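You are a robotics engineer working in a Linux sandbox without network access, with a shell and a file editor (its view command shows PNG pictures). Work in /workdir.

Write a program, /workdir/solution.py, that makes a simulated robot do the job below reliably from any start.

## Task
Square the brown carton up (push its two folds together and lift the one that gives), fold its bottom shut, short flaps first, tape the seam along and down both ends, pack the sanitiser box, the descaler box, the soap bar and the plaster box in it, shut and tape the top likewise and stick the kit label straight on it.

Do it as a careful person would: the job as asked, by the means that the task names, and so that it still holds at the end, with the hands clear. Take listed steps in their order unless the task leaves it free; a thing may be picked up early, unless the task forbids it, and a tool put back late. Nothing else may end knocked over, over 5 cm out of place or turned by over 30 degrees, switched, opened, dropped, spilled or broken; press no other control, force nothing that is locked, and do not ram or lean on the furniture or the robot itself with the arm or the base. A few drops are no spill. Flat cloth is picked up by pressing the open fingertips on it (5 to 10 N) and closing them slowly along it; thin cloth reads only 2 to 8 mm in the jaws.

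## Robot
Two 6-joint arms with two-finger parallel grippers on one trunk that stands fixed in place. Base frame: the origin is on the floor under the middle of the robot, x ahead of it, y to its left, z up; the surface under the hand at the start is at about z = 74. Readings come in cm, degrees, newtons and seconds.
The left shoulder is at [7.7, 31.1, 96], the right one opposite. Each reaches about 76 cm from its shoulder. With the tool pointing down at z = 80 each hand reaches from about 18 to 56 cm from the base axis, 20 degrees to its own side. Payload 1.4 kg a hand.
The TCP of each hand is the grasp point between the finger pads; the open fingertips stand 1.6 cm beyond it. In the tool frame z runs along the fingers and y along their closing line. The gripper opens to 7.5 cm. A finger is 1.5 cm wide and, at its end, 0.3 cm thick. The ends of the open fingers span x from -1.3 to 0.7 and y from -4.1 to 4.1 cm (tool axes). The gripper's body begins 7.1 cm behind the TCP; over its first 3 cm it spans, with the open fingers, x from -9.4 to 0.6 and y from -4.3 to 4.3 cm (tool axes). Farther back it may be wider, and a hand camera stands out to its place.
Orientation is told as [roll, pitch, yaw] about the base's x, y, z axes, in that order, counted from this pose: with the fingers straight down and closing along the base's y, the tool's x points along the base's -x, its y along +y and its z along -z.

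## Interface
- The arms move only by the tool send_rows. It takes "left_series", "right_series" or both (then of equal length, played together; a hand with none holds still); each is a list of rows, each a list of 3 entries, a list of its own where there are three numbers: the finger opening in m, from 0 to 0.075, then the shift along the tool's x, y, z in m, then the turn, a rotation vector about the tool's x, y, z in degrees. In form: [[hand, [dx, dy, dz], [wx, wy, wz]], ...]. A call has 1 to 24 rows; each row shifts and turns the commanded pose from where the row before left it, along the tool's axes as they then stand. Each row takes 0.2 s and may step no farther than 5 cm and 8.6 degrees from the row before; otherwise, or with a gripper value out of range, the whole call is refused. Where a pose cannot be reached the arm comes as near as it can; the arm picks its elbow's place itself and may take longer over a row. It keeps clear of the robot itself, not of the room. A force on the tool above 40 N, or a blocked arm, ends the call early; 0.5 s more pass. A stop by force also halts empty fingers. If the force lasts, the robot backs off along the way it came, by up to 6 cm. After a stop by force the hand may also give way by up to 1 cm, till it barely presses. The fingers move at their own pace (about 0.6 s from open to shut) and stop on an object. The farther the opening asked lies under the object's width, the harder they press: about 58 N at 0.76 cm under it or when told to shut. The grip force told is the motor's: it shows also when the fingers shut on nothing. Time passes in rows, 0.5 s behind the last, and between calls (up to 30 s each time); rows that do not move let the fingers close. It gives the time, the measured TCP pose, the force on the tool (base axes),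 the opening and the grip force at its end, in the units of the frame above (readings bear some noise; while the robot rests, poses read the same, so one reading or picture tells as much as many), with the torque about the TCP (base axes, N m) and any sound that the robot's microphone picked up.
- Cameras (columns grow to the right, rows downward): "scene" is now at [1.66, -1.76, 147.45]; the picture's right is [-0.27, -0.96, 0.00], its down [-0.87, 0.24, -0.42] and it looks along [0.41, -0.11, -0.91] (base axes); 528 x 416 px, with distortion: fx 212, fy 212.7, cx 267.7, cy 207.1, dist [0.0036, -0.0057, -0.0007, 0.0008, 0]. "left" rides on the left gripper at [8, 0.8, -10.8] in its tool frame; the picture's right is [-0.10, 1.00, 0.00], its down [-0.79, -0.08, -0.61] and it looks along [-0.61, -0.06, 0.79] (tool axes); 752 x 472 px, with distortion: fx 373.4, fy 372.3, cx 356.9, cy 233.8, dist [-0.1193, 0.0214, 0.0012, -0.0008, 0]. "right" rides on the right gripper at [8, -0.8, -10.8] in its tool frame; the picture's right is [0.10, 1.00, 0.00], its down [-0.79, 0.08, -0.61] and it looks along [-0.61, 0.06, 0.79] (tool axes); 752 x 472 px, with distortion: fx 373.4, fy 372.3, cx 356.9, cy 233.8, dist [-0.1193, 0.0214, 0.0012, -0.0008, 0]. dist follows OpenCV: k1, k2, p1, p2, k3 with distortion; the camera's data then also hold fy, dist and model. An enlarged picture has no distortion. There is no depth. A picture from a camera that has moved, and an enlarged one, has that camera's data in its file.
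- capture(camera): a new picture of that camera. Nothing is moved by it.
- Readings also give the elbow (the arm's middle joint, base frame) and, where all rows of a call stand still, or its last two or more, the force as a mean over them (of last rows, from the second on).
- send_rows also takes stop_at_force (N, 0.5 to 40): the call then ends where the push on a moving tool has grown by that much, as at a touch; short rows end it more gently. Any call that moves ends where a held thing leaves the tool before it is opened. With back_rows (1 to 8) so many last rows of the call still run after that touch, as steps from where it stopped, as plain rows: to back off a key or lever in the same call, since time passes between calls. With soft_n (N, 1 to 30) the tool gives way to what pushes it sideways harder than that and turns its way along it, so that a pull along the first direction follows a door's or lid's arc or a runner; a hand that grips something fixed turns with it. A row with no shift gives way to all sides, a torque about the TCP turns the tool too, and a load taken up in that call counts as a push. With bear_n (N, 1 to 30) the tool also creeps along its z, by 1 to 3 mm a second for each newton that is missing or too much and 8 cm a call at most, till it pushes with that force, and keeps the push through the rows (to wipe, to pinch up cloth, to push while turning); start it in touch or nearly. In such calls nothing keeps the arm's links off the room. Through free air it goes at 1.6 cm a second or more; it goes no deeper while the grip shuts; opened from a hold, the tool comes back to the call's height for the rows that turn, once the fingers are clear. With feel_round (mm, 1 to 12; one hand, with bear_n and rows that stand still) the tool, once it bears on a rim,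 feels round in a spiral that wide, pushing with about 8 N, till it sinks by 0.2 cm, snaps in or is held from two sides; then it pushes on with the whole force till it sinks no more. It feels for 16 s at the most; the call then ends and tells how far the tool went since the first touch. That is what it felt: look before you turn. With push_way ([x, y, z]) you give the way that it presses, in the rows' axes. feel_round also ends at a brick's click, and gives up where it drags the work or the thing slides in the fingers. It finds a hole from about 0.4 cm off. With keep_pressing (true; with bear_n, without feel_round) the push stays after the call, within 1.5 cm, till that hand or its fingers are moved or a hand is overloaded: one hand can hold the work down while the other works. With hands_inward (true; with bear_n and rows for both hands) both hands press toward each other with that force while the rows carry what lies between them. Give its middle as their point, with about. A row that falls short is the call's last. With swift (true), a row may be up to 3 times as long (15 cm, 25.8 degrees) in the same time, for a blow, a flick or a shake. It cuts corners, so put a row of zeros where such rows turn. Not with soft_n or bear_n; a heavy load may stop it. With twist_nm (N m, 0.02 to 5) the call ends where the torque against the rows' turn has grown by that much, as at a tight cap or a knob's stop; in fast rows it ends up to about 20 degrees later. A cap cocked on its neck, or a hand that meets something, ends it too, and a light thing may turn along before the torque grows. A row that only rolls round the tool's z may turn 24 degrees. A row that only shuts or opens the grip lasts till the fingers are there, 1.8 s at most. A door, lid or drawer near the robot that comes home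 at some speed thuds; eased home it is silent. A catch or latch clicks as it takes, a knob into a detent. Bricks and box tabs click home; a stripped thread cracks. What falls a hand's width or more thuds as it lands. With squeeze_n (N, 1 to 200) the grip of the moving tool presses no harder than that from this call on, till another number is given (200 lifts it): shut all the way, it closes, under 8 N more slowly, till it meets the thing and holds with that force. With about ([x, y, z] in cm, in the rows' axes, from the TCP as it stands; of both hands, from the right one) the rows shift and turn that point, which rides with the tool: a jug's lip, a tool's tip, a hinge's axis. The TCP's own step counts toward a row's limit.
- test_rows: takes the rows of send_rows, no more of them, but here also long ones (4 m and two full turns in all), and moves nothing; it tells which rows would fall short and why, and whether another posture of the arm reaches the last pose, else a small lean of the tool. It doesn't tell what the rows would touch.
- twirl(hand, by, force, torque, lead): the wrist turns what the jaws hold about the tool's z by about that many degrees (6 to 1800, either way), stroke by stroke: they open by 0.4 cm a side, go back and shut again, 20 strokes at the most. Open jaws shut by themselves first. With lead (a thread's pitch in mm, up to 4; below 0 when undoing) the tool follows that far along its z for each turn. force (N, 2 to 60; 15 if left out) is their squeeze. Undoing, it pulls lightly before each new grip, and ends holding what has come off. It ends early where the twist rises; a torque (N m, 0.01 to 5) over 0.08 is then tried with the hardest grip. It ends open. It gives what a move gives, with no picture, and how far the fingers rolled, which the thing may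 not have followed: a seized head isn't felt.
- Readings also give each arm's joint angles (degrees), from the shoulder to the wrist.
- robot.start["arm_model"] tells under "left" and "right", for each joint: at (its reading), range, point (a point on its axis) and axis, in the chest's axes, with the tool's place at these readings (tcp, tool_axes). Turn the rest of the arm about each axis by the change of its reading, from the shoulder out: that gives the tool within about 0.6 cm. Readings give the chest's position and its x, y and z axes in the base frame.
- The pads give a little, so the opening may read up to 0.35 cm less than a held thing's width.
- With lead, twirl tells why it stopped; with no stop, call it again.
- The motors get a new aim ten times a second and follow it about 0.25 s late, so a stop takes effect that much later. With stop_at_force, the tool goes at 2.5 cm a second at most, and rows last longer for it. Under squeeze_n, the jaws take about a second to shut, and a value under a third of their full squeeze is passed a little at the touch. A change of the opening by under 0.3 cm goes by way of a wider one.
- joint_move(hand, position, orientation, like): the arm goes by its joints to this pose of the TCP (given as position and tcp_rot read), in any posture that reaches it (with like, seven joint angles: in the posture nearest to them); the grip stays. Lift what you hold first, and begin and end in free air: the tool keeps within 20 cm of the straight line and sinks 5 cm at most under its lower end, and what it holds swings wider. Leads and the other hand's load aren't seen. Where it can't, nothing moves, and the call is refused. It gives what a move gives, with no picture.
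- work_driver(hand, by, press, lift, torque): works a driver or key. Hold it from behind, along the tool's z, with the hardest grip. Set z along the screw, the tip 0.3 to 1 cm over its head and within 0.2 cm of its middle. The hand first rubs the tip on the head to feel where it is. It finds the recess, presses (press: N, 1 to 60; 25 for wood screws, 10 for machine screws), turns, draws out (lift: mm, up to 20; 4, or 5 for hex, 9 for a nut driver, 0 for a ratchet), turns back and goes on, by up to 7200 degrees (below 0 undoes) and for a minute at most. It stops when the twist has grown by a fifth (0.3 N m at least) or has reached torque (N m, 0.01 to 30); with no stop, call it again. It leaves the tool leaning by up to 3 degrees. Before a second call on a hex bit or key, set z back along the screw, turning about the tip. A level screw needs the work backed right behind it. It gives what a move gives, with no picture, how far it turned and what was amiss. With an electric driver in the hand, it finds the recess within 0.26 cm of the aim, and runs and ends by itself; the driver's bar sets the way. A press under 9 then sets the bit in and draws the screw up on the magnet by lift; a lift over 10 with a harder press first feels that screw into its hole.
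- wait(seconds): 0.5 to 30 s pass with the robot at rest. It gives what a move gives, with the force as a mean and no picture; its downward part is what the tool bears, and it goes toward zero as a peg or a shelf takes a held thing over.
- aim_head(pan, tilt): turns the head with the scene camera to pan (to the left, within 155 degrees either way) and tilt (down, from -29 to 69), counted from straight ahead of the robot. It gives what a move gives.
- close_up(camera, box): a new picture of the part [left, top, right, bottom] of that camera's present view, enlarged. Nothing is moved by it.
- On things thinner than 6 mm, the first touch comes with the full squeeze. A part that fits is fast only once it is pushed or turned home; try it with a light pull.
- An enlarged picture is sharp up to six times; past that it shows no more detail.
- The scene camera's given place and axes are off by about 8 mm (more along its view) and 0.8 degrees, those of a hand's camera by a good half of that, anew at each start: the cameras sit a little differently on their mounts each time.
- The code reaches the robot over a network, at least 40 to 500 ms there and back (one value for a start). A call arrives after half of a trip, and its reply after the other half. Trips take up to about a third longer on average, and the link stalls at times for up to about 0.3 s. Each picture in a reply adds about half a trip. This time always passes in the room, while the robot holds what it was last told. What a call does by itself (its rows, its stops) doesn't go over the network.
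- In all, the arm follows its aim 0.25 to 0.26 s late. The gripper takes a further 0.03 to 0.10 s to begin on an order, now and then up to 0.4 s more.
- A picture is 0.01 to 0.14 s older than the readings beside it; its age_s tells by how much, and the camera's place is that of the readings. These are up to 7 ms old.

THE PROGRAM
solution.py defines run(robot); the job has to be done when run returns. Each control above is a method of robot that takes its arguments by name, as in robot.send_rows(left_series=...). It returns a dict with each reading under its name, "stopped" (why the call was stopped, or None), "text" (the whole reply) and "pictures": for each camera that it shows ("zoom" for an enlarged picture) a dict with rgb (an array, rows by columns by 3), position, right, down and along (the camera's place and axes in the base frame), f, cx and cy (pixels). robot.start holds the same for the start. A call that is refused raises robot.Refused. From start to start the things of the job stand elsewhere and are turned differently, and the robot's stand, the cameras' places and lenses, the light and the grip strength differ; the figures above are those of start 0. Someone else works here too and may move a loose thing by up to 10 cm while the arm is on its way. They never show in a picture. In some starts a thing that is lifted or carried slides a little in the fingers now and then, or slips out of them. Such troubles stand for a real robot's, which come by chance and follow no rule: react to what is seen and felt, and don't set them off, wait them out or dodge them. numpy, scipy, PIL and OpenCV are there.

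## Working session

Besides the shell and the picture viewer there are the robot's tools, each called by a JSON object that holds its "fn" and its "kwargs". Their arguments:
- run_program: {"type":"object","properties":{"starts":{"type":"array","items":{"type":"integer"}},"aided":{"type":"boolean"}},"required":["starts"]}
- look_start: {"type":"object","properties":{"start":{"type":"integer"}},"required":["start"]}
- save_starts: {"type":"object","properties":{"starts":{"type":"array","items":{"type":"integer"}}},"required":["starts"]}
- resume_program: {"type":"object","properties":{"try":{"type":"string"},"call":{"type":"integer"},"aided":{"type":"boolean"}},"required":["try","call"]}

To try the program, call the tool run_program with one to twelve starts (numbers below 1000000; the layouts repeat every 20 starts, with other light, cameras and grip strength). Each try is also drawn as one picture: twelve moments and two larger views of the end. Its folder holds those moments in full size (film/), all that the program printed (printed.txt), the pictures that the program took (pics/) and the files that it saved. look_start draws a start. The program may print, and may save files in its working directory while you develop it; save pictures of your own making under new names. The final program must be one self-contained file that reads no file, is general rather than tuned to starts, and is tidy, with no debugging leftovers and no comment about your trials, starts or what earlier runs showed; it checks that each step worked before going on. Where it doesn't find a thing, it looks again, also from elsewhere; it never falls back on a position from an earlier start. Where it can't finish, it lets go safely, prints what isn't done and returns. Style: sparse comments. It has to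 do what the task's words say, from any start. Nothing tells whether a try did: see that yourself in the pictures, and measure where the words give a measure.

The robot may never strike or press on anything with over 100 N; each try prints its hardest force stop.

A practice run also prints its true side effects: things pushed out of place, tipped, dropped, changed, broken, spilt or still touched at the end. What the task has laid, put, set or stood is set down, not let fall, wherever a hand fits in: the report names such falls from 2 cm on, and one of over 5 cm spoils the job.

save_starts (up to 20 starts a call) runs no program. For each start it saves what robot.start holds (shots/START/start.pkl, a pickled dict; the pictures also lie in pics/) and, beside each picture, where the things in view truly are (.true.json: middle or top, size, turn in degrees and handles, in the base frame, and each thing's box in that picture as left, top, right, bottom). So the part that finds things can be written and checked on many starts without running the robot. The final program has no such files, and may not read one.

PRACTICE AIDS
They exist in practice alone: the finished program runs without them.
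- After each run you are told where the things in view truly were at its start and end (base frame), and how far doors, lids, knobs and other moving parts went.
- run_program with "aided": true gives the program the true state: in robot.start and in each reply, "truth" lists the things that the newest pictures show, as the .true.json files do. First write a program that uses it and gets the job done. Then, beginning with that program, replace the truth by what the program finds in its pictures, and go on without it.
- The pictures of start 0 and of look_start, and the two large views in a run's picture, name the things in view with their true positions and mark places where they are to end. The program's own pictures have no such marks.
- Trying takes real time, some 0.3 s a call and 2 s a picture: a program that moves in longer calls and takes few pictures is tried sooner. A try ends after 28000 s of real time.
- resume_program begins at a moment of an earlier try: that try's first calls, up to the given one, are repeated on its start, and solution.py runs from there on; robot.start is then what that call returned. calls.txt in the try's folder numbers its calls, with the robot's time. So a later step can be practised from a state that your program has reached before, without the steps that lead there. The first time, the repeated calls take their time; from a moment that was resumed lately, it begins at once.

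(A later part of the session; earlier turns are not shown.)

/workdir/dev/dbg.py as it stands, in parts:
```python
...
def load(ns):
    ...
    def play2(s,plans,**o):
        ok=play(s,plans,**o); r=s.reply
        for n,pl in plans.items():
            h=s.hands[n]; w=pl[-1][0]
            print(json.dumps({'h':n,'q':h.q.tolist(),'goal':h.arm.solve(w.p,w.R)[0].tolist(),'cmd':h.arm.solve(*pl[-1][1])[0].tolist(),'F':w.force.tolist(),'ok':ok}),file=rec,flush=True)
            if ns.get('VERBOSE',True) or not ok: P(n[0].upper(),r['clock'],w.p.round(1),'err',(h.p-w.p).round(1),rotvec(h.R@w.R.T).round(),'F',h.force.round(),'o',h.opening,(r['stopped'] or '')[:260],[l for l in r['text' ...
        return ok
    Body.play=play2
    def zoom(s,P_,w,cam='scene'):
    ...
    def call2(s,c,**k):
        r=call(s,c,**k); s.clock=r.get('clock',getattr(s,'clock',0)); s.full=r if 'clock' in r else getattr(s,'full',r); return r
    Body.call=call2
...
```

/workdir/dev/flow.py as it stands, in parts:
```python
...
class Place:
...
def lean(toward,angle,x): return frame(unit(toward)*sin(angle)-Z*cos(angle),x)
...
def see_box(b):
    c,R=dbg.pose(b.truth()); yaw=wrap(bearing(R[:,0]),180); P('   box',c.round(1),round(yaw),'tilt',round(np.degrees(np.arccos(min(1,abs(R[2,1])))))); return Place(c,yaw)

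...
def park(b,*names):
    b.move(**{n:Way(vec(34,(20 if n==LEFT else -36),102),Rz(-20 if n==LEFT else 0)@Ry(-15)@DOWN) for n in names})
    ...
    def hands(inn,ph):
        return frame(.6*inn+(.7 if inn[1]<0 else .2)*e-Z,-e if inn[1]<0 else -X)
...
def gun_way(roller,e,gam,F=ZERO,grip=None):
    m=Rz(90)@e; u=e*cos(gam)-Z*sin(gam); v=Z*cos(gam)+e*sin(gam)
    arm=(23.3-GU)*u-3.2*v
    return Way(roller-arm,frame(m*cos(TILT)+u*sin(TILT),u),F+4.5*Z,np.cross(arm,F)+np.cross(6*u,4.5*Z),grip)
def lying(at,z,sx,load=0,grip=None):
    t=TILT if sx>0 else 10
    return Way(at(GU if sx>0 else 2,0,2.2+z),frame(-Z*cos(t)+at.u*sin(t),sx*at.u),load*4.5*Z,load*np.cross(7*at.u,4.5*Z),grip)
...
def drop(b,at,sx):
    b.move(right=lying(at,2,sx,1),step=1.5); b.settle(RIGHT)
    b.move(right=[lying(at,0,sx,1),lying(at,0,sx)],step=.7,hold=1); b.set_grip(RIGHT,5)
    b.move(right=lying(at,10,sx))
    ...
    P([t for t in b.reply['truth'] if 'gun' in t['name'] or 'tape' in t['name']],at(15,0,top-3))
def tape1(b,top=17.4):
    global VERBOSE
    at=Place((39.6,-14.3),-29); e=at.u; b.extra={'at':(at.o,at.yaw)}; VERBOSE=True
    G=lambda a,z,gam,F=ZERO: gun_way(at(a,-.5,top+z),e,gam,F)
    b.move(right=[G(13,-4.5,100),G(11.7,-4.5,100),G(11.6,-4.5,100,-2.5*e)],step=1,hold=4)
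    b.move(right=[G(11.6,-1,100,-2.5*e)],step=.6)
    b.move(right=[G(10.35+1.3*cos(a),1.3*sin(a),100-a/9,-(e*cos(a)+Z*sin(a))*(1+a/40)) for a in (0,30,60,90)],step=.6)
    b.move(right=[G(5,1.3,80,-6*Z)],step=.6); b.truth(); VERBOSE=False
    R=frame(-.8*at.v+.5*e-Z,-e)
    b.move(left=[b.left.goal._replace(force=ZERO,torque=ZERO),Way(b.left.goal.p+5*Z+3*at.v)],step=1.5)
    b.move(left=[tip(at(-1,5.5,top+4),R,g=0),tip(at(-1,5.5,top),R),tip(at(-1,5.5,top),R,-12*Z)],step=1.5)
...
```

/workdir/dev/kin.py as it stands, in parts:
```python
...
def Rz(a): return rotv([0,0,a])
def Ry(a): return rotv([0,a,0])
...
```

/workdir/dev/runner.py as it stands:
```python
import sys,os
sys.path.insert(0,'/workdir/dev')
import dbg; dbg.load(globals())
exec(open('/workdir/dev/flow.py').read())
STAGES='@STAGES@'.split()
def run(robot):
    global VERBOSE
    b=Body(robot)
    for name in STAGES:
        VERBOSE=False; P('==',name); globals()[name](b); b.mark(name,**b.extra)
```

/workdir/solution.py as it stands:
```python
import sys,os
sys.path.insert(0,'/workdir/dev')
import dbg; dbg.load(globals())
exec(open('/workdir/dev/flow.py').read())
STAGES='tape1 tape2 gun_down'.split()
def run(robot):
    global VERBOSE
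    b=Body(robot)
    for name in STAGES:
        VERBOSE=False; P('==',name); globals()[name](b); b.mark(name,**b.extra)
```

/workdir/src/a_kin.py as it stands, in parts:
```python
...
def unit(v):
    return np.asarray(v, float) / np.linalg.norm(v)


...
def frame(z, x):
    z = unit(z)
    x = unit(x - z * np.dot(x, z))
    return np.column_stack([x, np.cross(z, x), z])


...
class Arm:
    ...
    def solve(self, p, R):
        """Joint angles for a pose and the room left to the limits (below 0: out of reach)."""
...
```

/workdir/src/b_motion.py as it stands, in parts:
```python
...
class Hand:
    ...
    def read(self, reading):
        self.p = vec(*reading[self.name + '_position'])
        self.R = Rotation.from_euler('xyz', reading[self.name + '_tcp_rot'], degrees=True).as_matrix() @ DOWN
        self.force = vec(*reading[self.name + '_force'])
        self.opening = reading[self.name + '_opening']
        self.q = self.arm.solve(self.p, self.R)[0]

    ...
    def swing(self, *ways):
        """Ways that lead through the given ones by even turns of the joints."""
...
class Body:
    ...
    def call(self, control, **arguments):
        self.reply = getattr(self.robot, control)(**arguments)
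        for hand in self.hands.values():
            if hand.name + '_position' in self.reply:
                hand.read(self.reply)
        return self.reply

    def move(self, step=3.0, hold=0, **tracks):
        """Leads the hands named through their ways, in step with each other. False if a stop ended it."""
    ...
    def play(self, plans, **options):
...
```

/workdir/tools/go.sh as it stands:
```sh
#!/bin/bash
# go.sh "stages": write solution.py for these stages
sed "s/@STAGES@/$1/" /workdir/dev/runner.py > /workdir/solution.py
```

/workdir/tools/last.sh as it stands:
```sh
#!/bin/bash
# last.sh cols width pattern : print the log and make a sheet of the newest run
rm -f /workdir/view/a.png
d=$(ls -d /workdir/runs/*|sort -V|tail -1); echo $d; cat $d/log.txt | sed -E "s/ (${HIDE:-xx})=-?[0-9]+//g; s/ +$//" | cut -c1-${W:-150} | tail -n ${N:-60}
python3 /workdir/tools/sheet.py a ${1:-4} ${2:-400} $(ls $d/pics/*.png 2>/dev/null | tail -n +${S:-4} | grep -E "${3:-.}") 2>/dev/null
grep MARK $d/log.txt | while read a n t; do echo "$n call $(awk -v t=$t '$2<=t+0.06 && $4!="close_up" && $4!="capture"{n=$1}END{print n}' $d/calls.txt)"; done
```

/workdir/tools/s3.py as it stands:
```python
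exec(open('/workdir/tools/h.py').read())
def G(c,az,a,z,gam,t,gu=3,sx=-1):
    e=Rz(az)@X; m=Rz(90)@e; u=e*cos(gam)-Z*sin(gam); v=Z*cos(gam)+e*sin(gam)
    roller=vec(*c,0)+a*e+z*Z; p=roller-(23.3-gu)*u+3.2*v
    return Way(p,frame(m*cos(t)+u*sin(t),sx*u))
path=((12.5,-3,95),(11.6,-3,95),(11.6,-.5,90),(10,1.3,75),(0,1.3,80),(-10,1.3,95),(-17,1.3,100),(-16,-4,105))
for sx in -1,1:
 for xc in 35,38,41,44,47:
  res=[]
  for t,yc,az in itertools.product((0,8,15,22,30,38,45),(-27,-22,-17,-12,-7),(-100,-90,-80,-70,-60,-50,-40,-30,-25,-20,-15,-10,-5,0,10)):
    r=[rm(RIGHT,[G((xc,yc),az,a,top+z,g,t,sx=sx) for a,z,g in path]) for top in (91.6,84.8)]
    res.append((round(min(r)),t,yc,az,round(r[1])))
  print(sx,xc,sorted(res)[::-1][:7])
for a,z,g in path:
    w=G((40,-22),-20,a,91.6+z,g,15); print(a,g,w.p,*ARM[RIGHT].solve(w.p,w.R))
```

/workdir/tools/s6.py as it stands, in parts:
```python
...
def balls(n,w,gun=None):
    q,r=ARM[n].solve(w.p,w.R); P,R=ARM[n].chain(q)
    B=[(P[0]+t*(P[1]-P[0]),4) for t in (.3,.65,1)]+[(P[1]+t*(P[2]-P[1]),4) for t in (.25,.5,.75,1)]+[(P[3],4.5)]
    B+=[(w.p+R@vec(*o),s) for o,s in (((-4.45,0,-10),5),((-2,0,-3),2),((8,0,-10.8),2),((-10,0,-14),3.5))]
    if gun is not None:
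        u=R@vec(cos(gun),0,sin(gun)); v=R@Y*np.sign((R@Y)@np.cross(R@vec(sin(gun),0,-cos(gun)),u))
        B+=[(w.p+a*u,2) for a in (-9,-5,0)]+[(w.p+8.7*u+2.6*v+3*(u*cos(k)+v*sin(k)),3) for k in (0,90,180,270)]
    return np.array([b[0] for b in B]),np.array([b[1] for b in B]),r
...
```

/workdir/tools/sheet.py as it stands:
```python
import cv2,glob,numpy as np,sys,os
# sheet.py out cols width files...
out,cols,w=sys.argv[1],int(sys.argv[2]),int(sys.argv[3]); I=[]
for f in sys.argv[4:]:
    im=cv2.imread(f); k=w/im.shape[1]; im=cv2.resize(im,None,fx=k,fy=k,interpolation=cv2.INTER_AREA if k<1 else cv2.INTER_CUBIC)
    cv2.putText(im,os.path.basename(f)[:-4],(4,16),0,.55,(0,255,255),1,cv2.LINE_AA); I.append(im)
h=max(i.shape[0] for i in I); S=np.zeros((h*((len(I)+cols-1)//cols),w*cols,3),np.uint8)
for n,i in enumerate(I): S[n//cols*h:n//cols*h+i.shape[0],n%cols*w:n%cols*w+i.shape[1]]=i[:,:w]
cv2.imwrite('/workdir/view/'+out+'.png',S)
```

```bash
cd /workdir; cat >> dev/flow.py <<'E'
def look_gun(b):
    R=Rz(10)@Ry(-5)@DOWN
    b.move(right=b.right.swing(Way(vec(40,-47,98),R,grip=7.5)),hold=2); b.call('capture',camera='right')
    b.move(right=b.right.swing(Way(vec(44,-25,88),lean(vec(.5,-1,0),40,vec(-.5,1,0)),grip=7.5)),hold=2); b.call('capture',camera='right')
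E
tools/go.sh look_gun; python3 tools/dry.py 2
```

```text
dry ok
```

```bash
cd /workdir; ls runs/004*/pics runs/005*/pics runs/006*/pics| grep png | tr '\n' ' '; python3 tools/sheet.py a 5 300 runs/004*/pics/*.png runs/005*/pics/*zoom*.png
```

```text
000_left.png 000_right.png 000_scene.png 004_scene.png 005_zoom.png 006_zoom.png 007_zoom.png 008_zoom.png 000_left.png 000_right.png 000_scene.png 002_right.png 004_right.png 007_right.png 009_right.png 012_right.png 016_right.png 020_scene.png 021_zoom.png 022_scene.png 023_zoom.png 024_scene.png 025_zoom.png 000_left.png 000_right.png 000_scene.png 012_right.png 013_zoom.png 015_right.png 016_zoom.png 
```

{"fn": "run_program", "kwargs": {"starts": [2], "aided": true}}

```text
start 2: the program ran to its end; ended at 11 s after 5 calls; force stops 0; side effects: none; picture: runs/062_start2/film.png
truly, at the start (base frame, cm): brown carton middle [46.9, -7.4, 74.2], turned -81.0 degrees; sanitiser box middle [36.3, 16.4, 76.6], turned 75.0 degrees; brown carton inside top [42.5, -8.2, 81.3], turned -81.0 degrees; descaler box middle [38.9, 28.1, 76.3], turned 80.0 degrees; soap bar middle [44.5, 14.5, 76.1], turned 75.0 degrees; plaster box middle [47.1, 26.3, 76.2], turned 80.0 degrees; kit label middle [57.5, 16.2, 81.5], turned -77.0 degrees; brown carton left bottom flap middle [38.2, -5.8, 74.8], turned to 0.0 degrees (shut 90.0, open 0.0); brown carton front bottom flap middle [38.4, -8.9, 74.2], turned to 0.0 degrees (shut 90.0, open 0.0); brown carton left wall middle [46.4, -4.5, 74.8], turned to 2.0 degrees (shut 90.0, open 0.0); brown carton back bottom flap middle [40.7, -22.7, 75.1], turned to 0.0 degrees (shut 90.0, open 0.0); brown carton back wall middle [49.2, -21.2, 75.1], turned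 to 178.0 degrees (shut 90.0, open 0.0); brown carton left top flap middle [54.5, -3.1, 74.8], turned to 0.0 degrees (shut 90.0, open 0.0); stores board middle [41.7, 21.3, 74.4], turned 77.0 degrees; brown carton front top flap middle [55.4, -6.0, 74.2], turned to 0.0 degrees (shut 90.0, open 0.0); brown carton back top flap middle [57.7, -19.8, 75.1], turned to 0.0 degrees (shut 90.0, open 0.0)
truly, at the end (base frame, cm): brown carton middle [46.9, -7.4, 74.2], turned -81.0 degrees; sanitiser box middle [36.3, 16.4, 76.6], turned 75.0 degrees; brown carton inside top [42.5, -8.2, 81.3], turned -81.0 degrees; descaler box middle [38.9, 28.1, 76.3], turned 80.0 degrees; soap bar middle [44.5, 14.5, 76.1], turned 75.0 degrees; plaster box middle [47.1, 26.3, 76.2], turned 80.0 degrees; kit label middle [57.5, 16.2, 81.5], turned -77.0 degrees; brown carton back bottom flap middle [40.7, -22.7, 75.1], turned to 0.0 degrees (shut 90.0, open 0.0); brown carton back wall middle [49.2, -21.2, 75.1], turned to 178.0 degrees (shut 90.0, open 0.0); brown carton back top flap middle [57.7, -19.8, 75.1], turned to 0.0 degrees (shut 90.0, open 0.0); brown carton front bottom flap middle [38.4, -8.9, 74.2], turned to 0.0 degrees (shut 90.0, open 0.0); red tape gun middle [47.4, -44.4, 76.9], turned 8.0 degrees; brown carton left bottom flap middle [38.2, -5.8, 74.8], turned to 0.0 degrees (shut 90.0, open 0.0); brown carton left wall middle [46.4, -4.5, 74.8], turned to 2.0 degrees (shut 90.0, open 0.0); brown carton front top flap middle [55.4, -6.0, 74.2], turned to 0.0 degrees (shut 90.0, open 0.0); brown carton left top flap middle [54.5, -3.1, 74.8], turned to 0.0 degrees (shut 90.0, open 0.0)
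truly, parts that move: brown carton left bottom flap turns from 90 (shut) to 0 (open) degrees: 0 at the start, 0 to 0 on the way, 0 at the end; brown carton front bottom flap turns from 90 (shut) to 0 (open) degrees: 0 at the start, 0 to 0 on the way, 0 at the end; brown carton left wall turns from 90 (shut) to 0 (open) degrees: 2 at the start, 2 to 2 on the way, 2 at the end; brown carton back bottom flap turns from 90 (shut) to 0 (open) degrees: 0 at the start, 0 to 0 on the way, 0 at the end; brown carton back wall turns from 90 (shut) to 0 (open) degrees: 178 at the start, 178 to 178 on the way, 178 at the end; brown carton left top flap turns from 90 (shut) to 0 (open) degrees: 0 at the start, 0 to 0 on the way, 0 at the end; brown carton front top flap turns from 90 (shut) to 0 (open) degrees: 0 at the start, 0 to 0 on the way, 0 at the end; brown carton back top flap turns from 90 (shut) to 0 (open) degrees: 0 at the start, 0 to 0 on the way, 0 at the end
```

```bash
cd /workdir; python3 tools/sheet.py a 2 750 runs/062*/pics/00[1-9]*right.png
```

```text
(no output)
```

View /workdir/view/a.png

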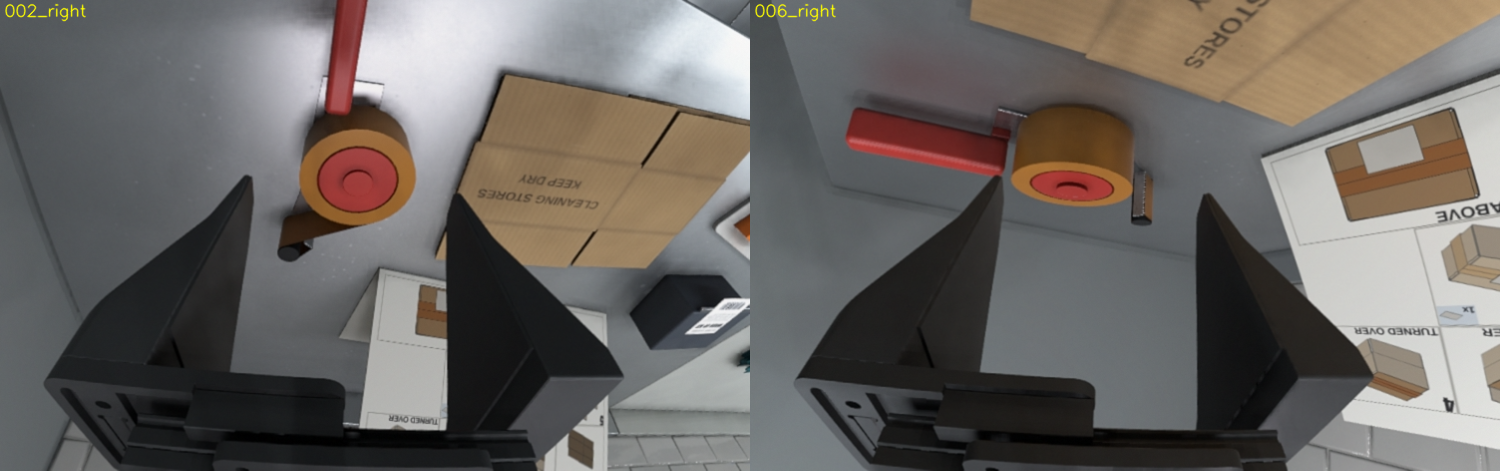

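```bash
cd /workdir; cat > tools/s7.py <<'E'
src=open('/workdir/tools/s6.py').read().split('def score')[0]; exec(src)
from multiprocessing import Pool
g0=float(sys.argv[1]); g1=float(sys.argv[2]); hand=sys.argv[3]; sx=int(sys.argv[4])
gm=(g0+g1)/2
path=((12.3,-4,g0),(11.6,-1,g0),(10,1.3,g0),(0,1.3,gm),(-10,1.3,g1),(-11.6,-1,g1),(-11.6,-4,g1))
def score(xc,yc,az,t,tops=(91.4,84.6)):
    s=99; why=''
    for top in tops:
        Rs=[balls(hand,G((xc,yc),az,a,top+z,g,t,5,sx),t) for a,z,g in path]
        c=[(min(r[2] for r in Rs)/3,'r'),(min((np.hypot(*r[0][:,:2].T)-r[1]).min() for r in Rs)-4,'m')]
        s,why=min((s,why),min(c))
    return s,why
def row(a):
    yc,xc=a
    return ' '.join(['%d %d'%a]+['%d:%d%s/%d'%(az,*r) for az in AZ for r in [max((*score(xc,yc,az,t),t) for t in (-10,0,10,20,30,40))] if r[0]>1])
AZ=range(-100,1,10) if hand=='right' else range(-160,-50,10)
print(*Pool(8).map(row,[(yc,xc) for yc in ((-5,-15,-25) if hand=='right' else (5,-5,-15)) for xc in (34,40,46,52)]),sep='\n')
E
nproc; for a in "80 45 right 1" "80 45 right -1" "80 45 left 1" "80 45 left -1"; do echo $a; python3 tools/s7.py $a; done
```

```text
2
80 45 right 1
-5 34 -100:1r/0 -90:2r/0 -80:2m/10 -70:1m/20 0:1m/40
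-5 40 -100:2r/0 -90:4r/0 -80:5m/10 -70:4m/20 -60:3m/0 -50:2m/0 -40:1m/0 -20:1m/10 -10:2r/20 0:1r/30
-5 46 -90:4r/0 -80:8r/0 -70:7m/0 -60:7m/0 -50:6r/0 -40:6m/10 -30:5m/10 -20:5m/20 -10:2r/20
-5 52 -90:1r/-10 -80:7r/0 -70:9r/0 -60:9m/10 -50:9m/10 -40:10m/10 -30:8r/10 -20:4r/10 -10:2r/0
-15 34 -100:2r/10 -90:2r/10 -80:4m/20 -70:2m/30 -20:2m/30 -10:5r/40 0:1r/30
-15 40 -100:3r/10 -90:5r/10 -80:6r/20 -70:6m/30 -60:5m/40 -50:3m/40 -40:2m/10 -30:2m/20 -20:3r/30 -10:2r/30
-15 46 -100:5r/0 -90:7r/10 -80:9r/10 -70:9m/10 -60:9m/10 -50:8m/10 -40:7r/20 -30:6r/30 -20:2r/30
-15 52 -100:5r/0 -90:8r/0 -80:11r/10 -70:12m/10 -60:12m/20 -50:11r/20 -40:8r/20 -30:4r/20 -20:1r/10
-25 34 -100:4r/20 -90:4r/20 -80:6r/30 -70:4r/40 -60:1m/10 -50:1m/20 -40:2r/20 -30:5r/30
-25 40 -100:5r/20 -90:6r/30 -80:7r/20 -70:9r/40 -60:6m/40 -50:5m/30 -40:5m/40 -30:5r/40
-25 46 -100:7r/10 -90:8r/10 -80:10r/10 -70:12r/20 -60:11m/30 -50:8r/30 -40:4r/30 -30:2r/30
-25 52 -100:9r/10 -90:11r/10 -80:13r/10 -70:14r/20 -60:11r/20 -50:7r/20 -40:3r/20
80 45 right -1
-5 34
-5 40
-5 46
-5 52
-15 34
-15 40 0:1r/20
-15 46
-15 52
-25 34
-25 40
-25 46
-25 52
80 45 left 1
5 34 -160:4r/10 -150:5r/20 -140:7r/30 -130:8r/20 -120:9r/40 -110:10m/40 -100:8r/40 -90:5r/40 -80:2r/40
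5 40 -160:4r/0 -150:6r/10 -140:8r/10 -130:10r/10 -120:11r/20 -110:12r/30 -100:10r/30 -90:7r/30 -80:4r/30
5 46 -150:6r/0 -140:8r/0 -130:11r/10 -120:14r/10 -110:14r/20 -100:12r/20 -90:8r/20 -80:4r/20
5 52 -150:1r/-10 -140:5r/0 -130:9r/0 -120:13r/10 -110:13r/10 -100:11r/10 -90:9r/10 -80:6r/10 -70:2r/0 -60:1r/0
-5 34 -160:8r/10 -150:8r/20 -140:8m/30 -130:7m/30 -120:7m/30 -110:7m/30 -100:3r/20 -90:1r/20
-5 40 -160:7r/0 -150:9r/0 -140:11m/10 -130:10m/20 -120:9m/20 -110:9m/20 -100:6r/20 -90:2r/10 -80:1r/10
-5 46 -160:1r/-10 -150:5r/0 -140:10r/0 -130:13m/10 -120:12m/10 -110:11r/10 -100:8r/10 -90:4r/10 -80:2r/0
-5 52 -150:1r/-10 -140:4r/-10 -130:11r/0 -120:11r/10 -110:8r/10 -100:6r/0 -90:3r/0
-15 34 -160:7m/0 -150:6m/20 -140:6r/30 -130:4m/20 -120:4m/20 -110:3m/10 -100:2r/0
-15 40 -160:4r/-10 -150:9m/0 -140:8m/10 -130:7m/10 -120:7m/10 -110:4r/0 -100:3r/0
-15 46 -150:6r/-10 -140:9r/0 -130:10m/0 -120:8r/0 -110:4r/0
-15 52 -140:5r/-10 -130:9r/-10 -120:6r/-10 -110:3r/-10
80 45 left -1
5 34
5 40
5 46
5 52
-5 34
-5 40
-5 46
-5 52
-15 34
-15 40
-15 46
-15 52
```

```bash
cd /workdir
cat >> dev/flow.py <<'E'
def tape3(b,top=17.4):
    global VERBOSE
    at=Place(*b.extra['at']); e=at.u
    G=lambda a,z,gam,F=ZERO: gun_way(at(a,-.5,top+z),e,gam,F)
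    b.move(left=[b.left.goal._replace(force=ZERO,torque=ZERO),Way(b.left.goal.p+6*Z+6*at.v)],step=1.5)
    b.move(left=b.left.swing(Way(vec(42,22,98),lean(vec(-.3,-1,0),30,vec(-1,.3,0)))))
    VERBOSE=True
    b.move(right=[G(-8,1.3,48,-5*Z)],step=.6); see_box(b)
    N=lambda a: e*sin(a)-Z*cos(a)
    b.move(right=[G(-10.35-1.3*sin(a),1.3*cos(a),46,N(a)*(5-a/22)) for a in (0,30,60)],step=.5); see_box(b)
    for z in 0,-1.5,-3,-4.5:
        b.move(right=G(-11.65+.3-z*.25,z,44,e),step=.4); see_box(b)
    b.move(right=G(-13.5,-4,50),step=1)
    b.move(right=G(-14,5,65),step=1)
    b.move(right=b.right.swing(gun_way(at(10,-4,top+6),at.u,85),gun_way(at(20,-14,top),at.u,85)),step=2)
    b.zoom(at(-6,0,14),55)
E
tools/go.sh tape3; ls runs/061*/*.pkl; python3 tools/dry.py runs/061*/tape1.pkl
```

```text
runs/061_start2/gun_down.pkl
runs/061_start2/states.pkl
runs/061_start2/tape1.pkl
runs/061_start2/tape2.pklTraceback (most recent call last):
  File "/workdir/tools/dry.py", line 26, in <module>
    runpy.run_path('/workdir/solution.py')['run'](Mock(st)); print('dry ok')
    ~~~~~~~~~~~~~~~~~~~~~~~~~~~~~~~~~~~~~~~~~~~~~^^^^^^^^^^
  File "/workdir/solution.py", line 10, in run
    VERBOSE=False; P('==',name); globals()[name](b); b.mark(name,**b.extra)
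                                 ~~~~~~~~~~~~~~~^^^
  File "<string>", line 194, in tape3
  File "/workdir/src/b_motion.py", line 101, in move
    return self.play({name: self.hands[name].commands(ways + ways[-1:] * hold) for name, ways in dense.items()},
                            ~~~~~~~~~~~~~~~~~~~~~~~~~^^^^^^^^^^^^^^^^^^^^^^^^^
  File "/workdir/src/b_motion.py", line 53, in commands
    raise Trouble(f'the {self.name} hand cannot reach {way.p.round()}')
<run_path>.Trouble: the left hand cannot reach [42. 22. 98.]
```

```bash
cd /workdir; sed -i 's/    b.move(left=b.left.swing(Way(vec(42,22,98),lean(vec(-.3,-1,0),30,vec(-1,.3,0)))))/    park(b,LEFT)/' dev/flow.py; python3 tools/dry.py runs/061*/tape1.pkl
```

```text
dry ok
```

{"fn": "resume_program", "kwargs": {"try": "061", "call": 129, "aided": true}}

```text
refused: try: one of 051_start2, 052_start2, 053_start2, 054_start2, 055_start2, 056_start2, 057_start2, 058_start2, 059_start2, 060_start2, 061_start2, 062_start2
```

{"fn": "resume_program", "kwargs": {"try": "061_start2", "call": 129, "aided": true}}

```text
start 2: the program ran to its end; ended at 324 s after 15 calls; force stops 0; side effects: kit gun is still touched; picture: runs/063_start2/film.png
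truly, at the start (base frame, cm): brown carton middle [46.9, -7.4, 74.2], turned -81.0 degrees; sanitiser box middle [36.3, 16.4, 76.6], turned 75.0 degrees; brown carton inside top [42.5, -8.2, 81.3], turned -81.0 degrees; descaler box middle [38.9, 28.1, 76.3], turned 80.0 degrees; soap bar middle [44.5, 14.5, 76.1], turned 75.0 degrees; plaster box middle [47.1, 26.3, 76.2], turned 80.0 degrees; kit label middle [57.5, 16.2, 81.5], turned -77.0 degrees; brown carton left bottom flap middle [38.2, -5.8, 74.8], turned to 0.0 degrees (shut 90.0, open 0.0); brown carton front bottom flap middle [38.4, -8.9, 74.2], turned to 0.0 degrees (shut 90.0, open 0.0); brown carton left wall middle [46.4, -4.5, 74.8], turned to 2.0 degrees (shut 90.0, open 0.0); brown carton back bottom flap middle [40.7, -22.7, 75.1], turned to 0.0 degrees (shut 90.0, open 0.0); brown carton back wall middle [49.2, -21.2, 75.1], turned to 178.0 degrees (shut 90.0, open 0.0); brown carton left top flap middle [54.5, -3.1, 74.8], turned to 0.0 degrees (shut 90.0, open 0.0); stores board middle [41.7, 21.3, 74.4], turned 77.0 degrees; brown carton front top flap middle [55.4, -6.0, 74.2], turned to 0.0 degrees (shut 90.0, open 0.0); brown carton back top flap middle [57.7, -19.8, 75.1], turned to 0.0 degrees (shut 90.0, open 0.0)
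truly, at the end (base frame, cm): brown carton middle [37.7, -21.9, 86.1], turned -27.0 degrees; sanitiser box middle [36.3, 16.4, 76.6], turned 75.0 degrees; brown carton inside top [40.9, -15.5, 90.6], turned -27.0 degrees; descaler box middle [38.9, 28.1, 76.3], turned 80.0 degrees; soap bar middle [44.5, 14.5, 76.1], turned 75.0 degrees; plaster box middle [47.1, 26.3, 76.2], turned 80.0 degrees; kit label middle [57.5, 16.2, 81.5], turned -77.0 degrees; red tape gun middle [53.8, -39.0, 106.2], turned 2.0 degrees; brown carton right bottom flap middle [47.2, -18.5, 90.8], turned to 90.0 degrees (shut 90.0, open 0.0); stores board middle [41.7, 21.3, 74.4], turned 77.0 degrees; brown carton front bottom flap middle [39.3, -18.7, 91.2], turned to 90.3 degrees (shut 90.0, open 0.0); brown carton right wall middle [50.3, -20.2, 86.1], turned to 87.2 degrees (shut 90.0, open 0.0); brown carton back bottom flap middle [43.1, -12.5, 91.2], turned to 90.1 degrees (shut 90.0, open 0.0); brown carton left bottom flap middle [35.2, -12.8, 90.8], turned to 90.0 degrees (shut 90.0, open 0.0); brown carton left wall middle [32.1, -11.1, 86.1], turned to 87.2 degrees (shut 90.0, open 0.0); brown carton back wall middle [44.7, -9.4, 86.1], turned to 92.8 degrees (shut 90.0, open 0.0)
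truly, parts that move: brown carton left bottom flap turns from 90 (shut) to 0 (open) degrees: 0 at the start, 0 to 90 on the way, 90 at the end; brown carton front bottom flap turns from 90 (shut) to 0 (open) degrees: 0 at the start, 0 to 90.3 on the way, 90.3 at the end; brown carton left wall turns from 90 (shut) to 0 (open) degrees: 2 at the start, 2 to 87.2 on the way, 87.2 at the end; brown carton back bottom flap turns from 90 (shut) to 0 (open) degrees: 0 at the start, 0 to 90.3 on the way, 90.1 at the end; brown carton back wall turns from 90 (shut) to 0 (open) degrees: 178 at the start, 92.8 to 178 on the way, 92.8 at the end; brown carton left top flap turns from 90 (shut) to 0 (open) degrees: 0 at the start, 0 to 0.1 on the way, 0.1 at the end; brown carton front top flap turns from 90 (shut) to 0 (open) degrees: 0 at the start, 0 to 0 on the way, 0 at the end; brown carton back top flap turns from 90 (shut) to 0 (open) degrees: 0 at the start, 0 to 0 on the way, 0 at the end
```

```bash
cd /workdir; S=1 tools/last.sh 1 700 zoom
```

```text
/workdir/runs/063_start2
resumed /workdir/runs/061_start2/states.pkl
== tape3
R 303.5 [ 23.1  -5.8 109.2] err [-0.1 -0.2 -0.1] [0. 0. 0.] F [ 2. -0.  1.] o 2.19  ['heard: rip, rip']
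   T ([36.1, -20.8, 86.1], -28.0, 90) lbf=90 lw=87 fbf=90 bbf=90 bw=93 ltf=0
   box [ 39.8 -14.8  86.1] -30 tilt 0
R 306.5 [ 19.6  -3.8 108.2] err [ 0.6 -0.5  0.2] [-0. -1. -2.] F [-0.  0. -0.] o 2.19  ['heard: rip']
   T ([36.1, -20.8, 86.1], -28.0, 90) lbf=90 lw=87 fbf=90 bbf=90 bw=93 ltf=0
   box [ 39.8 -14.8  86.1] -30 tilt 0
R 307.7 [ 19.2  -3.6 107.1] err [ 0.3 -0.3  0.1] [-1. -0. -1.] F [ 1.  0. -2.] o 2.19
   T ([36.6, -21.1, 86.1], -28.0, 90) lbf=90 lw=87 fbf=90 bbf=90 ltf=0 bw=93
   box [ 40.2 -15.   86.1] -29 tilt 0
R 309.1 [ 19.6  -3.8 105.6] err [ 0.3 -0.2  0.1] [-0. -0. -1.] F [-2.  0. -3.] o 2.19
   T ([37.0, -21.4, 86.1], -27.0, 90) lbf=90 lw=87 fbf=90 bbf=90 ltf=0 bw=93
   box [ 40.6 -15.3  86.1] -29 tilt 0
R 310.4 [ 19.9  -3.9 104.1] err [ 0.3 -0.2  0.2] [ 0. -1. -1.] F [-1.  0. -2.] o 2.19
   T ([37.3, -21.6, 86.1], -27.0, 90) lbf=90 lw=87 fbf=90 bbf=90 ltf=0 bw=93
   box [ 40.8 -15.5  86.1] -28 tilt 0
R 311.8 [ 20.2  -4.1 102.6] err [ 0.3 -0.2 -0. ] [-0. -0. -1.] F [ 0.  0. -3.] o 2.19
   T ([37.7, -21.9, 86.1], -27.0, 90) lbf=90 lw=87 fbf=90 bbf=90 ltf=0 bw=93
   box [ 41.1 -15.8  86.1] -28 tilt 0
R 313.2 [ 18.8  -3.4 104.2] err [0.1 0.1 0.1] [ 1. -0.  0.] F [ 0. -0. -5.] o 2.19
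R 316.2 [ 22.5  -5.4 115.2] err [0.2 0.1 0.3] [ 1.  0. -0.] F [-0.  0. -5.] o 2.19
R 323.7 [ 51.6 -37.  110.9] err [ 0.3 -0.4 -0.1] [-0. -0. -0.] F [-1.  2. -4.] o 2.19
MARK tape3 323.7
tape3 call 142
```

View /workdir/view/a.png

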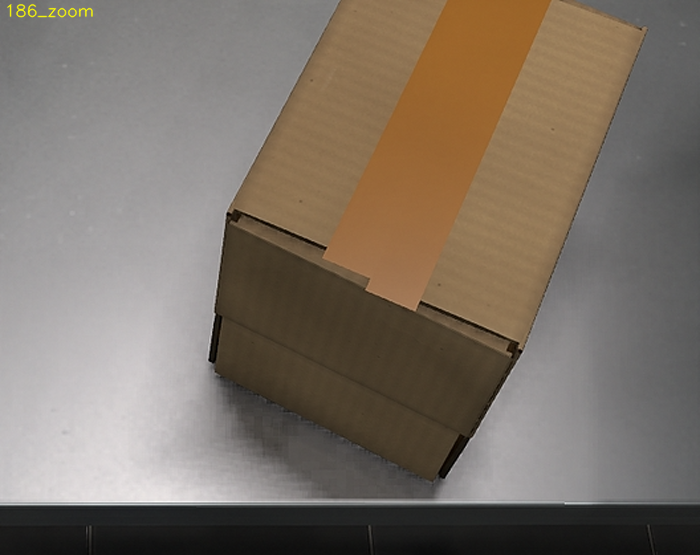

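```bash
cd /workdir; for r in 059 060 061; do echo $r; grep -E "^R " runs/$r*/log.txt | sed -E 's/ o [0-9.]+//; s/\[-?[ 0-9.-]*\] F/F/' | cut -c1-110; done; grep -n "snap" runs/063*/printed.txt runs/063*/calls.txt | head
```

```text
059
R 272.7 [ 55.2 -23.5 106.4] err [ 0.  -0.1 -0.1] F [ 5. -2. -4.]  ['heard: rip']
R 274.6 [ 55.2 -23.5 109.9] err [-1.7  1.1  0.6] F [-1.  1. -5.]  ['heard: rip']
R 276.9 [ 54.1 -22.9 111.2] err [-1.6  0.9 -1.8] F [ 2. -2. -0.]  
R 279.9 [ 48.  -19.5 111.6] err [-1.4  0.4 -0.9] F [ 2. -2.  4.]  ['heard: rip, rip']
R 291.6 [ 41.  -15.6 111.6] err [-1.5  0.3 -0.8] F [ 2. -1.  4.]  ['heard: rip, rip']
R 294.4 [ 35.7 -12.7 111.6] err [-1.2 -0.2 -2.3] F [ 2. -1. -1.]  ['heard: rip, snap']
R 299.0 [ 28.3  -8.6 111.6] err [-1.5  0.2 -0. ] F [ 2. -0. -2.]  
R 301.7 [ 31.6 -10.4 107.2] err [-1.1  0.3 -0.4] F [-1.  0. -3.]  
R 304.3 [ 35.  -12.3 103.5] err [-2.3  1.   2.2] F [-3. -3.  9.]  
R 306.5 [ 31.5 -10.4 103.5] err [-0.9  0.5  2.3] F [ 1. -2.  2.]  
060
061
R 272.9 [ 55.2 -23.5 105.4] err [ 0.1 -0.1 -0.1] F [ 6. -2. -3.]  
R 274.6 [ 55.2 -23.5 108.9] err [ 0.  -0.1 -0.2] F [ 1. -1. -6.]  
R 277.6 [ 51.2 -21.3 112. ] err [ 0.2 -0.2 -0.3] F [ 3. -0. -1.]  
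R 281.2 [ 43.6 -17.1 112.3] err [ 0.1 -0.4 -0.2] F [ 2. -2.  2.]  ['heard: rip']
R 293.9 [ 32.6 -11.  112.3] err [-0.2 -0.3 -0. ] F [1. 0. 2.]  ['heard: rip, rip, rip, rip']
R 298.7 [ 23.6  -6.  112.6] err [-0.2 -0.2  0.8] F [ 0. -0. -3.]  ['heard: snap']
R 300.3 [ 23.6  -6.  109.6] err [-0.2 -0.2  0.5] F [ 0.  0. -2.]  
R 301.9 [ 24.4  -6.4 107.1] err [-0.2 -0.2  0.5] F [-0. -0. -2.]  
R 303.1 [ 25.   -6.8 106.1] err [-0.1 -0.2  0.7] F [-0.  1. -3.]  
R 304.2 [ 25.9  -7.3 105.1] err [-0.   0.2  0.4] F [-1.  1. -2.]  
R 305.4 [ 26.8  -7.8 104.4] err [-0.3  0.7  1.5] F [-2.  0. -1.]  
R 306.6 [ 27.9  -8.4 103.8] err [-0.7  1.3  2.4] F [-4.  1.  2.]  
R 309.3 [ 20.8  -4.5 109. ] err [-0.1  0.2 -0.1] F [-0. -2. -7.]  
R 311.1 [ 20.8  -4.5 114. ] err [-0.   0.2  0.2] F [ 0. -2. -5.]  
```

```bash
cd /workdir
python3 - <<'E'
import re
s=open('dev/dbg.py').read()
s=s.replace("ok=play(s,plans,**o); r=s.reply","s.heard=[]; ok=play(s,plans,**o); r=s.reply")
s=s.replace("[l for l in r['text'].split('\\n') if 'sound' in l or 'heard' in l] or '')","' '.join(s.heard))")
s=s.replace("r=call(s,c,**k); s.clock","r=call(s,c,**k); s.heard=getattr(s,'heard',[])+[l[7:] for l in r.get('text','').split('\\n') if l.startswith('heard')]; s.clock")
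open('dev/dbg.py','w').write(s)
s=open('dev/flow.py').read()
s=s[:s.index('def tape1')]+'''def tape(b,top=17.4,g0=72,g1=44):
    global VERBOSE
    at=Place((39.6,-14.3),-29); e=at.u; b.extra={'at':(at.o,at.yaw)}; VERBOSE=True
    G=lambda a,z,gam,F=ZERO: gun_way(at(a,-.5,top+z),e,gam,F)
    N=lambda a: e*sin(a)-Z*cos(a)
    b.move(right=[G(13,-4.5,g0),G(11.7,-4.5,g0),G(11.6,-4.5,g0,-4.5*e)],step=1,hold=4)
    b.move(right=[G(11.6,-1,g0,-4.5*e)],step=.6)
    b.move(right=[G(10.35+1.3*cos(a),1.3*sin(a),g0,N(a-90)*(4.5+a/60)) for a in (0,30,60,90)],step=.6)
    b.move(right=[G(5,1.3,65,-6*Z)],step=.6); see_box(b); VERBOSE=False
    R=frame(-.8*at.v+.5*e-Z,-e)
    b.move(left=[b.left.goal._replace(force=ZERO,torque=ZERO),Way(b.left.goal.p+5*Z+3*at.v)],step=1.5)
    b.move(left=[tip(at(1,5.5,top+4),R,g=0),tip(at(1,5.5,top),R),tip(at(1,5.5,top),R,-14*Z)],step=1.5); VERBOSE=True
    b.move(right=[G(-8,1.3,g1+2,-5*Z)],step=.6); see_box(b)
    b.move(right=[G(-10.35-1.3*sin(a),1.3*cos(a),g1,N(a)*4.5) for a in (0,30,60,90)],step=.5); see_box(b)
    b.move(right=G(-11.65,-4.5,g1,4.5*e),step=.4); see_box(b)
    b.move(right=G(-11.65,-4.5,g1+12,4.5*e),step=.6)
    b.move(right=G(-13.5,-4,50),step=1)
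    b.move(right=G(-14,5,65),step=1)
def gun_down(b,top=17.4):
    at=Place(*b.extra['at'])
    b.move(left=[b.left.goal._replace(force=ZERO,torque=ZERO),Way(b.left.goal.p+6*Z+6*at.v)],step=1.5)
    park(b,LEFT)
    b.move(right=b.right.swing(gun_way(at(10,-4,top+6),at.u,85),gun_way(at(20,-14,top),at.u,85),lying(REST,14,1,1)),step=2); drop(b,REST,1)
    b.zoom(at(-2,0,14),55)
def look_far(b):
    b.move(right=b.right.swing(Way(vec(57,-42,97),frame(vec(.5,.6,-1),vec(.6,-.5,0)))),hold=1); b.call('capture',camera='right')
'''
open('dev/flow.py','w').write(s)
E
tools/go.sh "tape gun_down look_far"; python3 tools/dry.py runs/058*/aim.pkl
```

```text
Traceback (most recent call last):
  File "/workdir/tools/dry.py", line 26, in <module>
    runpy.run_path('/workdir/solution.py')['run'](Mock(st)); print('dry ok')
    ~~~~~~~~~~~~~~~~~~~~~~~~~~~~~~~~~~~~~~~~~~~~~^^^^^^^^^^
  File "/workdir/solution.py", line 10, in run
    VERBOSE=False; P('==',name); globals()[name](b); b.mark(name,**b.extra)
                                 ~~~~~~~~~~~~~~~^^^
  File "<string>", line 182, in look_far
  File "/workdir/src/b_motion.py", line 101, in move
    return self.play({name: self.hands[name].commands(ways + ways[-1:] * hold) for name, ways in dense.items()},
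                            ~~~~~~~~~~~~~~~~~~~~~~~~~^^^^^^^^^^^^^^^^^^^^^^^^^
  File "/workdir/src/b_motion.py", line 53, in commands
    raise Trouble(f'the {self.name} hand cannot reach {way.p.round()}')
<run_path>.Trouble: the right hand cannot reach [ 55. -44.  95.]
```

```bash
cd /workdir; python3 - <<'E'
s=open('dev/flow.py').read()
s=s[:s.index('def look_far')]+'''def eye_way(b,n,eye,target):
    d=unit(target-eye); C=frame(vec(-.61,0,.79),X); best=[]
    for k,t in [(k,t) for k in range(0,360,15) for t in (-15,0,15)]:
        R=frame(d,Z)@Rz(k)@Ry(t)@C.T; p=eye-R@vec(8,0,-10.8)
        best.append((min(b.hands[n].arm.solve(p,R)[1],15)+min(p[2]-80,0)*5-abs(t)/10,k,t,Way(p,R)))
    return max(best)[3]
def look_far(b):
    b.move(right=b.right.swing(eye_way(b,RIGHT,vec(54,-42,100),vec(48.6,-19.3,88))),hold=1); b.call('capture',camera='right')
'''
open('dev/flow.py','w').write(s)
E
python3 tools/dry.py runs/058*/aim.pkl
```

```text
dry ok
```

{"fn": "resume_program", "kwargs": {"try": "063_start2", "call": 123, "aided": true}}

```text
start 2: the program ran to its end; ended at 356 s after 30 calls; force stops 0; side effects: none; picture: runs/064_start2/film.png
truly, at the start (base frame, cm): brown carton middle [46.9, -7.4, 74.2], turned -81.0 degrees; sanitiser box middle [36.3, 16.4, 76.6], turned 75.0 degrees; brown carton inside top [42.5, -8.2, 81.3], turned -81.0 degrees; descaler box middle [38.9, 28.1, 76.3], turned 80.0 degrees; soap bar middle [44.5, 14.5, 76.1], turned 75.0 degrees; plaster box middle [47.1, 26.3, 76.2], turned 80.0 degrees; kit label middle [57.5, 16.2, 81.5], turned -77.0 degrees; brown carton left bottom flap middle [38.2, -5.8, 74.8], turned to 0.0 degrees (shut 90.0, open 0.0); brown carton front bottom flap middle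 [38.4, -8.9, 74.2], turned to 0.0 degrees (shut 90.0, open 0.0); brown carton left wall middle [46.4, -4.5, 74.8], turned to 2.0 degrees (shut 90.0, open 0.0); brown carton back bottom flap middle [40.7, -22.7, 75.1], turned to 0.0 degrees (shut 90.0, open 0.0); brown carton back wall middle [49.2, -21.2, 75.1], turned to 178.0 degrees (shut 90.0, open 0.0); brown carton left top flap middle [54.5, -3.1, 74.8], turned to 0.0 degrees (shut 90.0, open 0.0); stores board middle [41.7, 21.3, 74.4], turned 77.0 degrees; brown carton front top flap middle [55.4, -6.0, 74.2], turned to 0.0 degrees (shut 90.0, open 0.0); brown carton back top flap middle [57.7, -19.8, 75.1], turned to 0.0 degrees (shut 90.0, open 0.0)
truly, at the end (base frame, cm): brown carton middle [26.2, -10.8, 86.1], turned -50.0 degrees; sanitiser box middle [36.3, 16.4, 76.6], turned 75.0 degrees; brown carton inside top [31.7, -6.3, 90.6], turned -50.0 degrees; descaler box middle [38.9, 28.1, 76.3], turned 80.0 degrees; soap bar middle [44.5, 14.5, 76.1], turned 75.0 degrees; plaster box middle [47.1, 26.3, 76.2], turned 80.0 degrees; kit label middle [57.5, 16.2, 81.5], turned -77.0 degrees; red tape gun middle [44.2, -46.2, 76.9], turned 60.0 degrees; brown carton right wall middle [38.4, -14.4, 86.1], turned to 87.2 degrees (shut 90.0, open 0.0); brown carton left bottom flap middle [27.6, -1.5, 90.8], turned to 89.7 degrees (shut 90.0, open 0.0); brown carton left wall middle [25.5, 1.3, 86.1], turned to 87.2 degrees (shut 90.0, open 0.0); brown carton right bottom flap middle [36.3, -11.5, 90.8], turned to 89.7 degrees (shut 90.0, open 0.0); brown carton right top flap middle [38.4, -14.4, 77.9], turned to 0.5 degrees (shut 90.0, open 0.0); brown carton back bottom flap middle [34.9, -4.5, 91.2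], turned to 90.0 degrees (shut 90.0, open 0.0); brown carton back wall middle [37.7, -2.2, 86.1], turned to 92.8 degrees (shut 90.0, open 0.0); stores board middle [41.7, 21.3, 74.4], turned 77.0 degrees
truly, parts that move: brown carton left bottom flap turns from 90 (shut) to 0 (open) degrees: 0 at the start, 0 to 90 on the way, 89.7 at the end; brown carton front bottom flap turns from 90 (shut) to 0 (open) degrees: 0 at the start, 0 to 88.6 on the way, 88.5 at the end; brown carton left wall turns from 90 (shut) to 0 (open) degrees: 2 at the start, 2 to 88.6 on the way, 87.2 at the end; brown carton back bottom flap turns from 90 (shut) to 0 (open) degrees: 0 at the start, 0 to 90.3 on the way, 90 at the end; brown carton back wall turns from 90 (shut) to 0 (open) degrees: 178 at the start, 91.4 to 178 on the way, 92.8 at the end; brown carton left top flap turns from 90 (shut) to 0 (open) degrees: 0 at the start, 0 to 0.1 on the way, 0.1 at the end; brown carton front top flap turns from 90 (shut) to 0 (open) degrees: 0 at the start, 0 to 0 on the way, 0 at the end; brown carton back top flap turns from 90 (shut) to 0 (open) degrees: 0 at the start, 0 to 0 on the way, 0 at the end
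```

```bash
cd /workdir; S=1 HIDE="bw|.tf|.w|[lr]bf" tools/last.sh 2 600 "zoom|[1-9]._right" | grep -v "   T"
```

```text
/workdir/runs/064_start2
resumed /workdir/runs/058_start2/states.pkl
== tape
R 275.5 [ 46.9 -18.9 106.2] err [ 0.1 -0.2  0.3] [ 1.  0. -1.] F [ 7. -2. -3.] o 2.19
R 277.3 [ 46.9 -18.9 109.7] err [-0.3 -0.1 -0.2] [ 1.  2. -1.] F [ 5. -1. -6.] o 2.19  rip
R 280.1 [ 45.9 -18.3 112. ] err [ 0.5 -1.1 -1.7] [-1.  3. -3.] F [ 4. -2. -2.] o 2.19  rip
R 283.3 [ 39.1 -14.6 111.5] err [ 1.  -1.9 -2.3] [-3.  2. -5.] F [ 5. -3. -2.] o 2.19
   box [ 35.7 -12.3  86.1] -34 tilt 0
R 298.8 [ 22.6  -5.5 108.8] err [ 0.1 -0.2 -0.2] [-1. -0. -0.] F [-0. -1.  1.] o 2.19
   box [31.6 -6.7 86.1] -52 tilt 0
R 302.4 [ 19.   -3.4 107.1] err [ 1.4 -1.6  0.2] [-3. -4. -5.] F [ 1. -1. -2.] o 2.19
   box [31.7 -6.8 86.2] -52 tilt 0
R 305.4 [ 19.   -3.4 102.6] err [ 2.  -1.7  3.2] [ -3. -10.  -6.] F [-2. -0.  6.] o 2.19
   box [31.7 -6.8 86.2] -52 tilt 0
R 308.2 [ 22.   -5.1 104.7] err [ 2.5 -2.   4.3] [ -0. -11.  -7.] F [-1. -1. -0.] o 2.19  rip
R 309.7 [ 18.8  -3.4 104.2] err [0.8 0.1 4.6] [ 4. -7. -1.] F [ 1. -1.  5.] o 2.19
R 312.7 [ 22.5  -5.4 115.2] err [0.1 0.1 0.5] [ 1.  0. -0.] F [-1.  0. -6.] o 2.19
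MARK tape 312.7
== gun_down
MARK gun_down 346.4
== look_far
MARK look_far 355.8
tape call 136
gun_down call 148
look_far call 152
```

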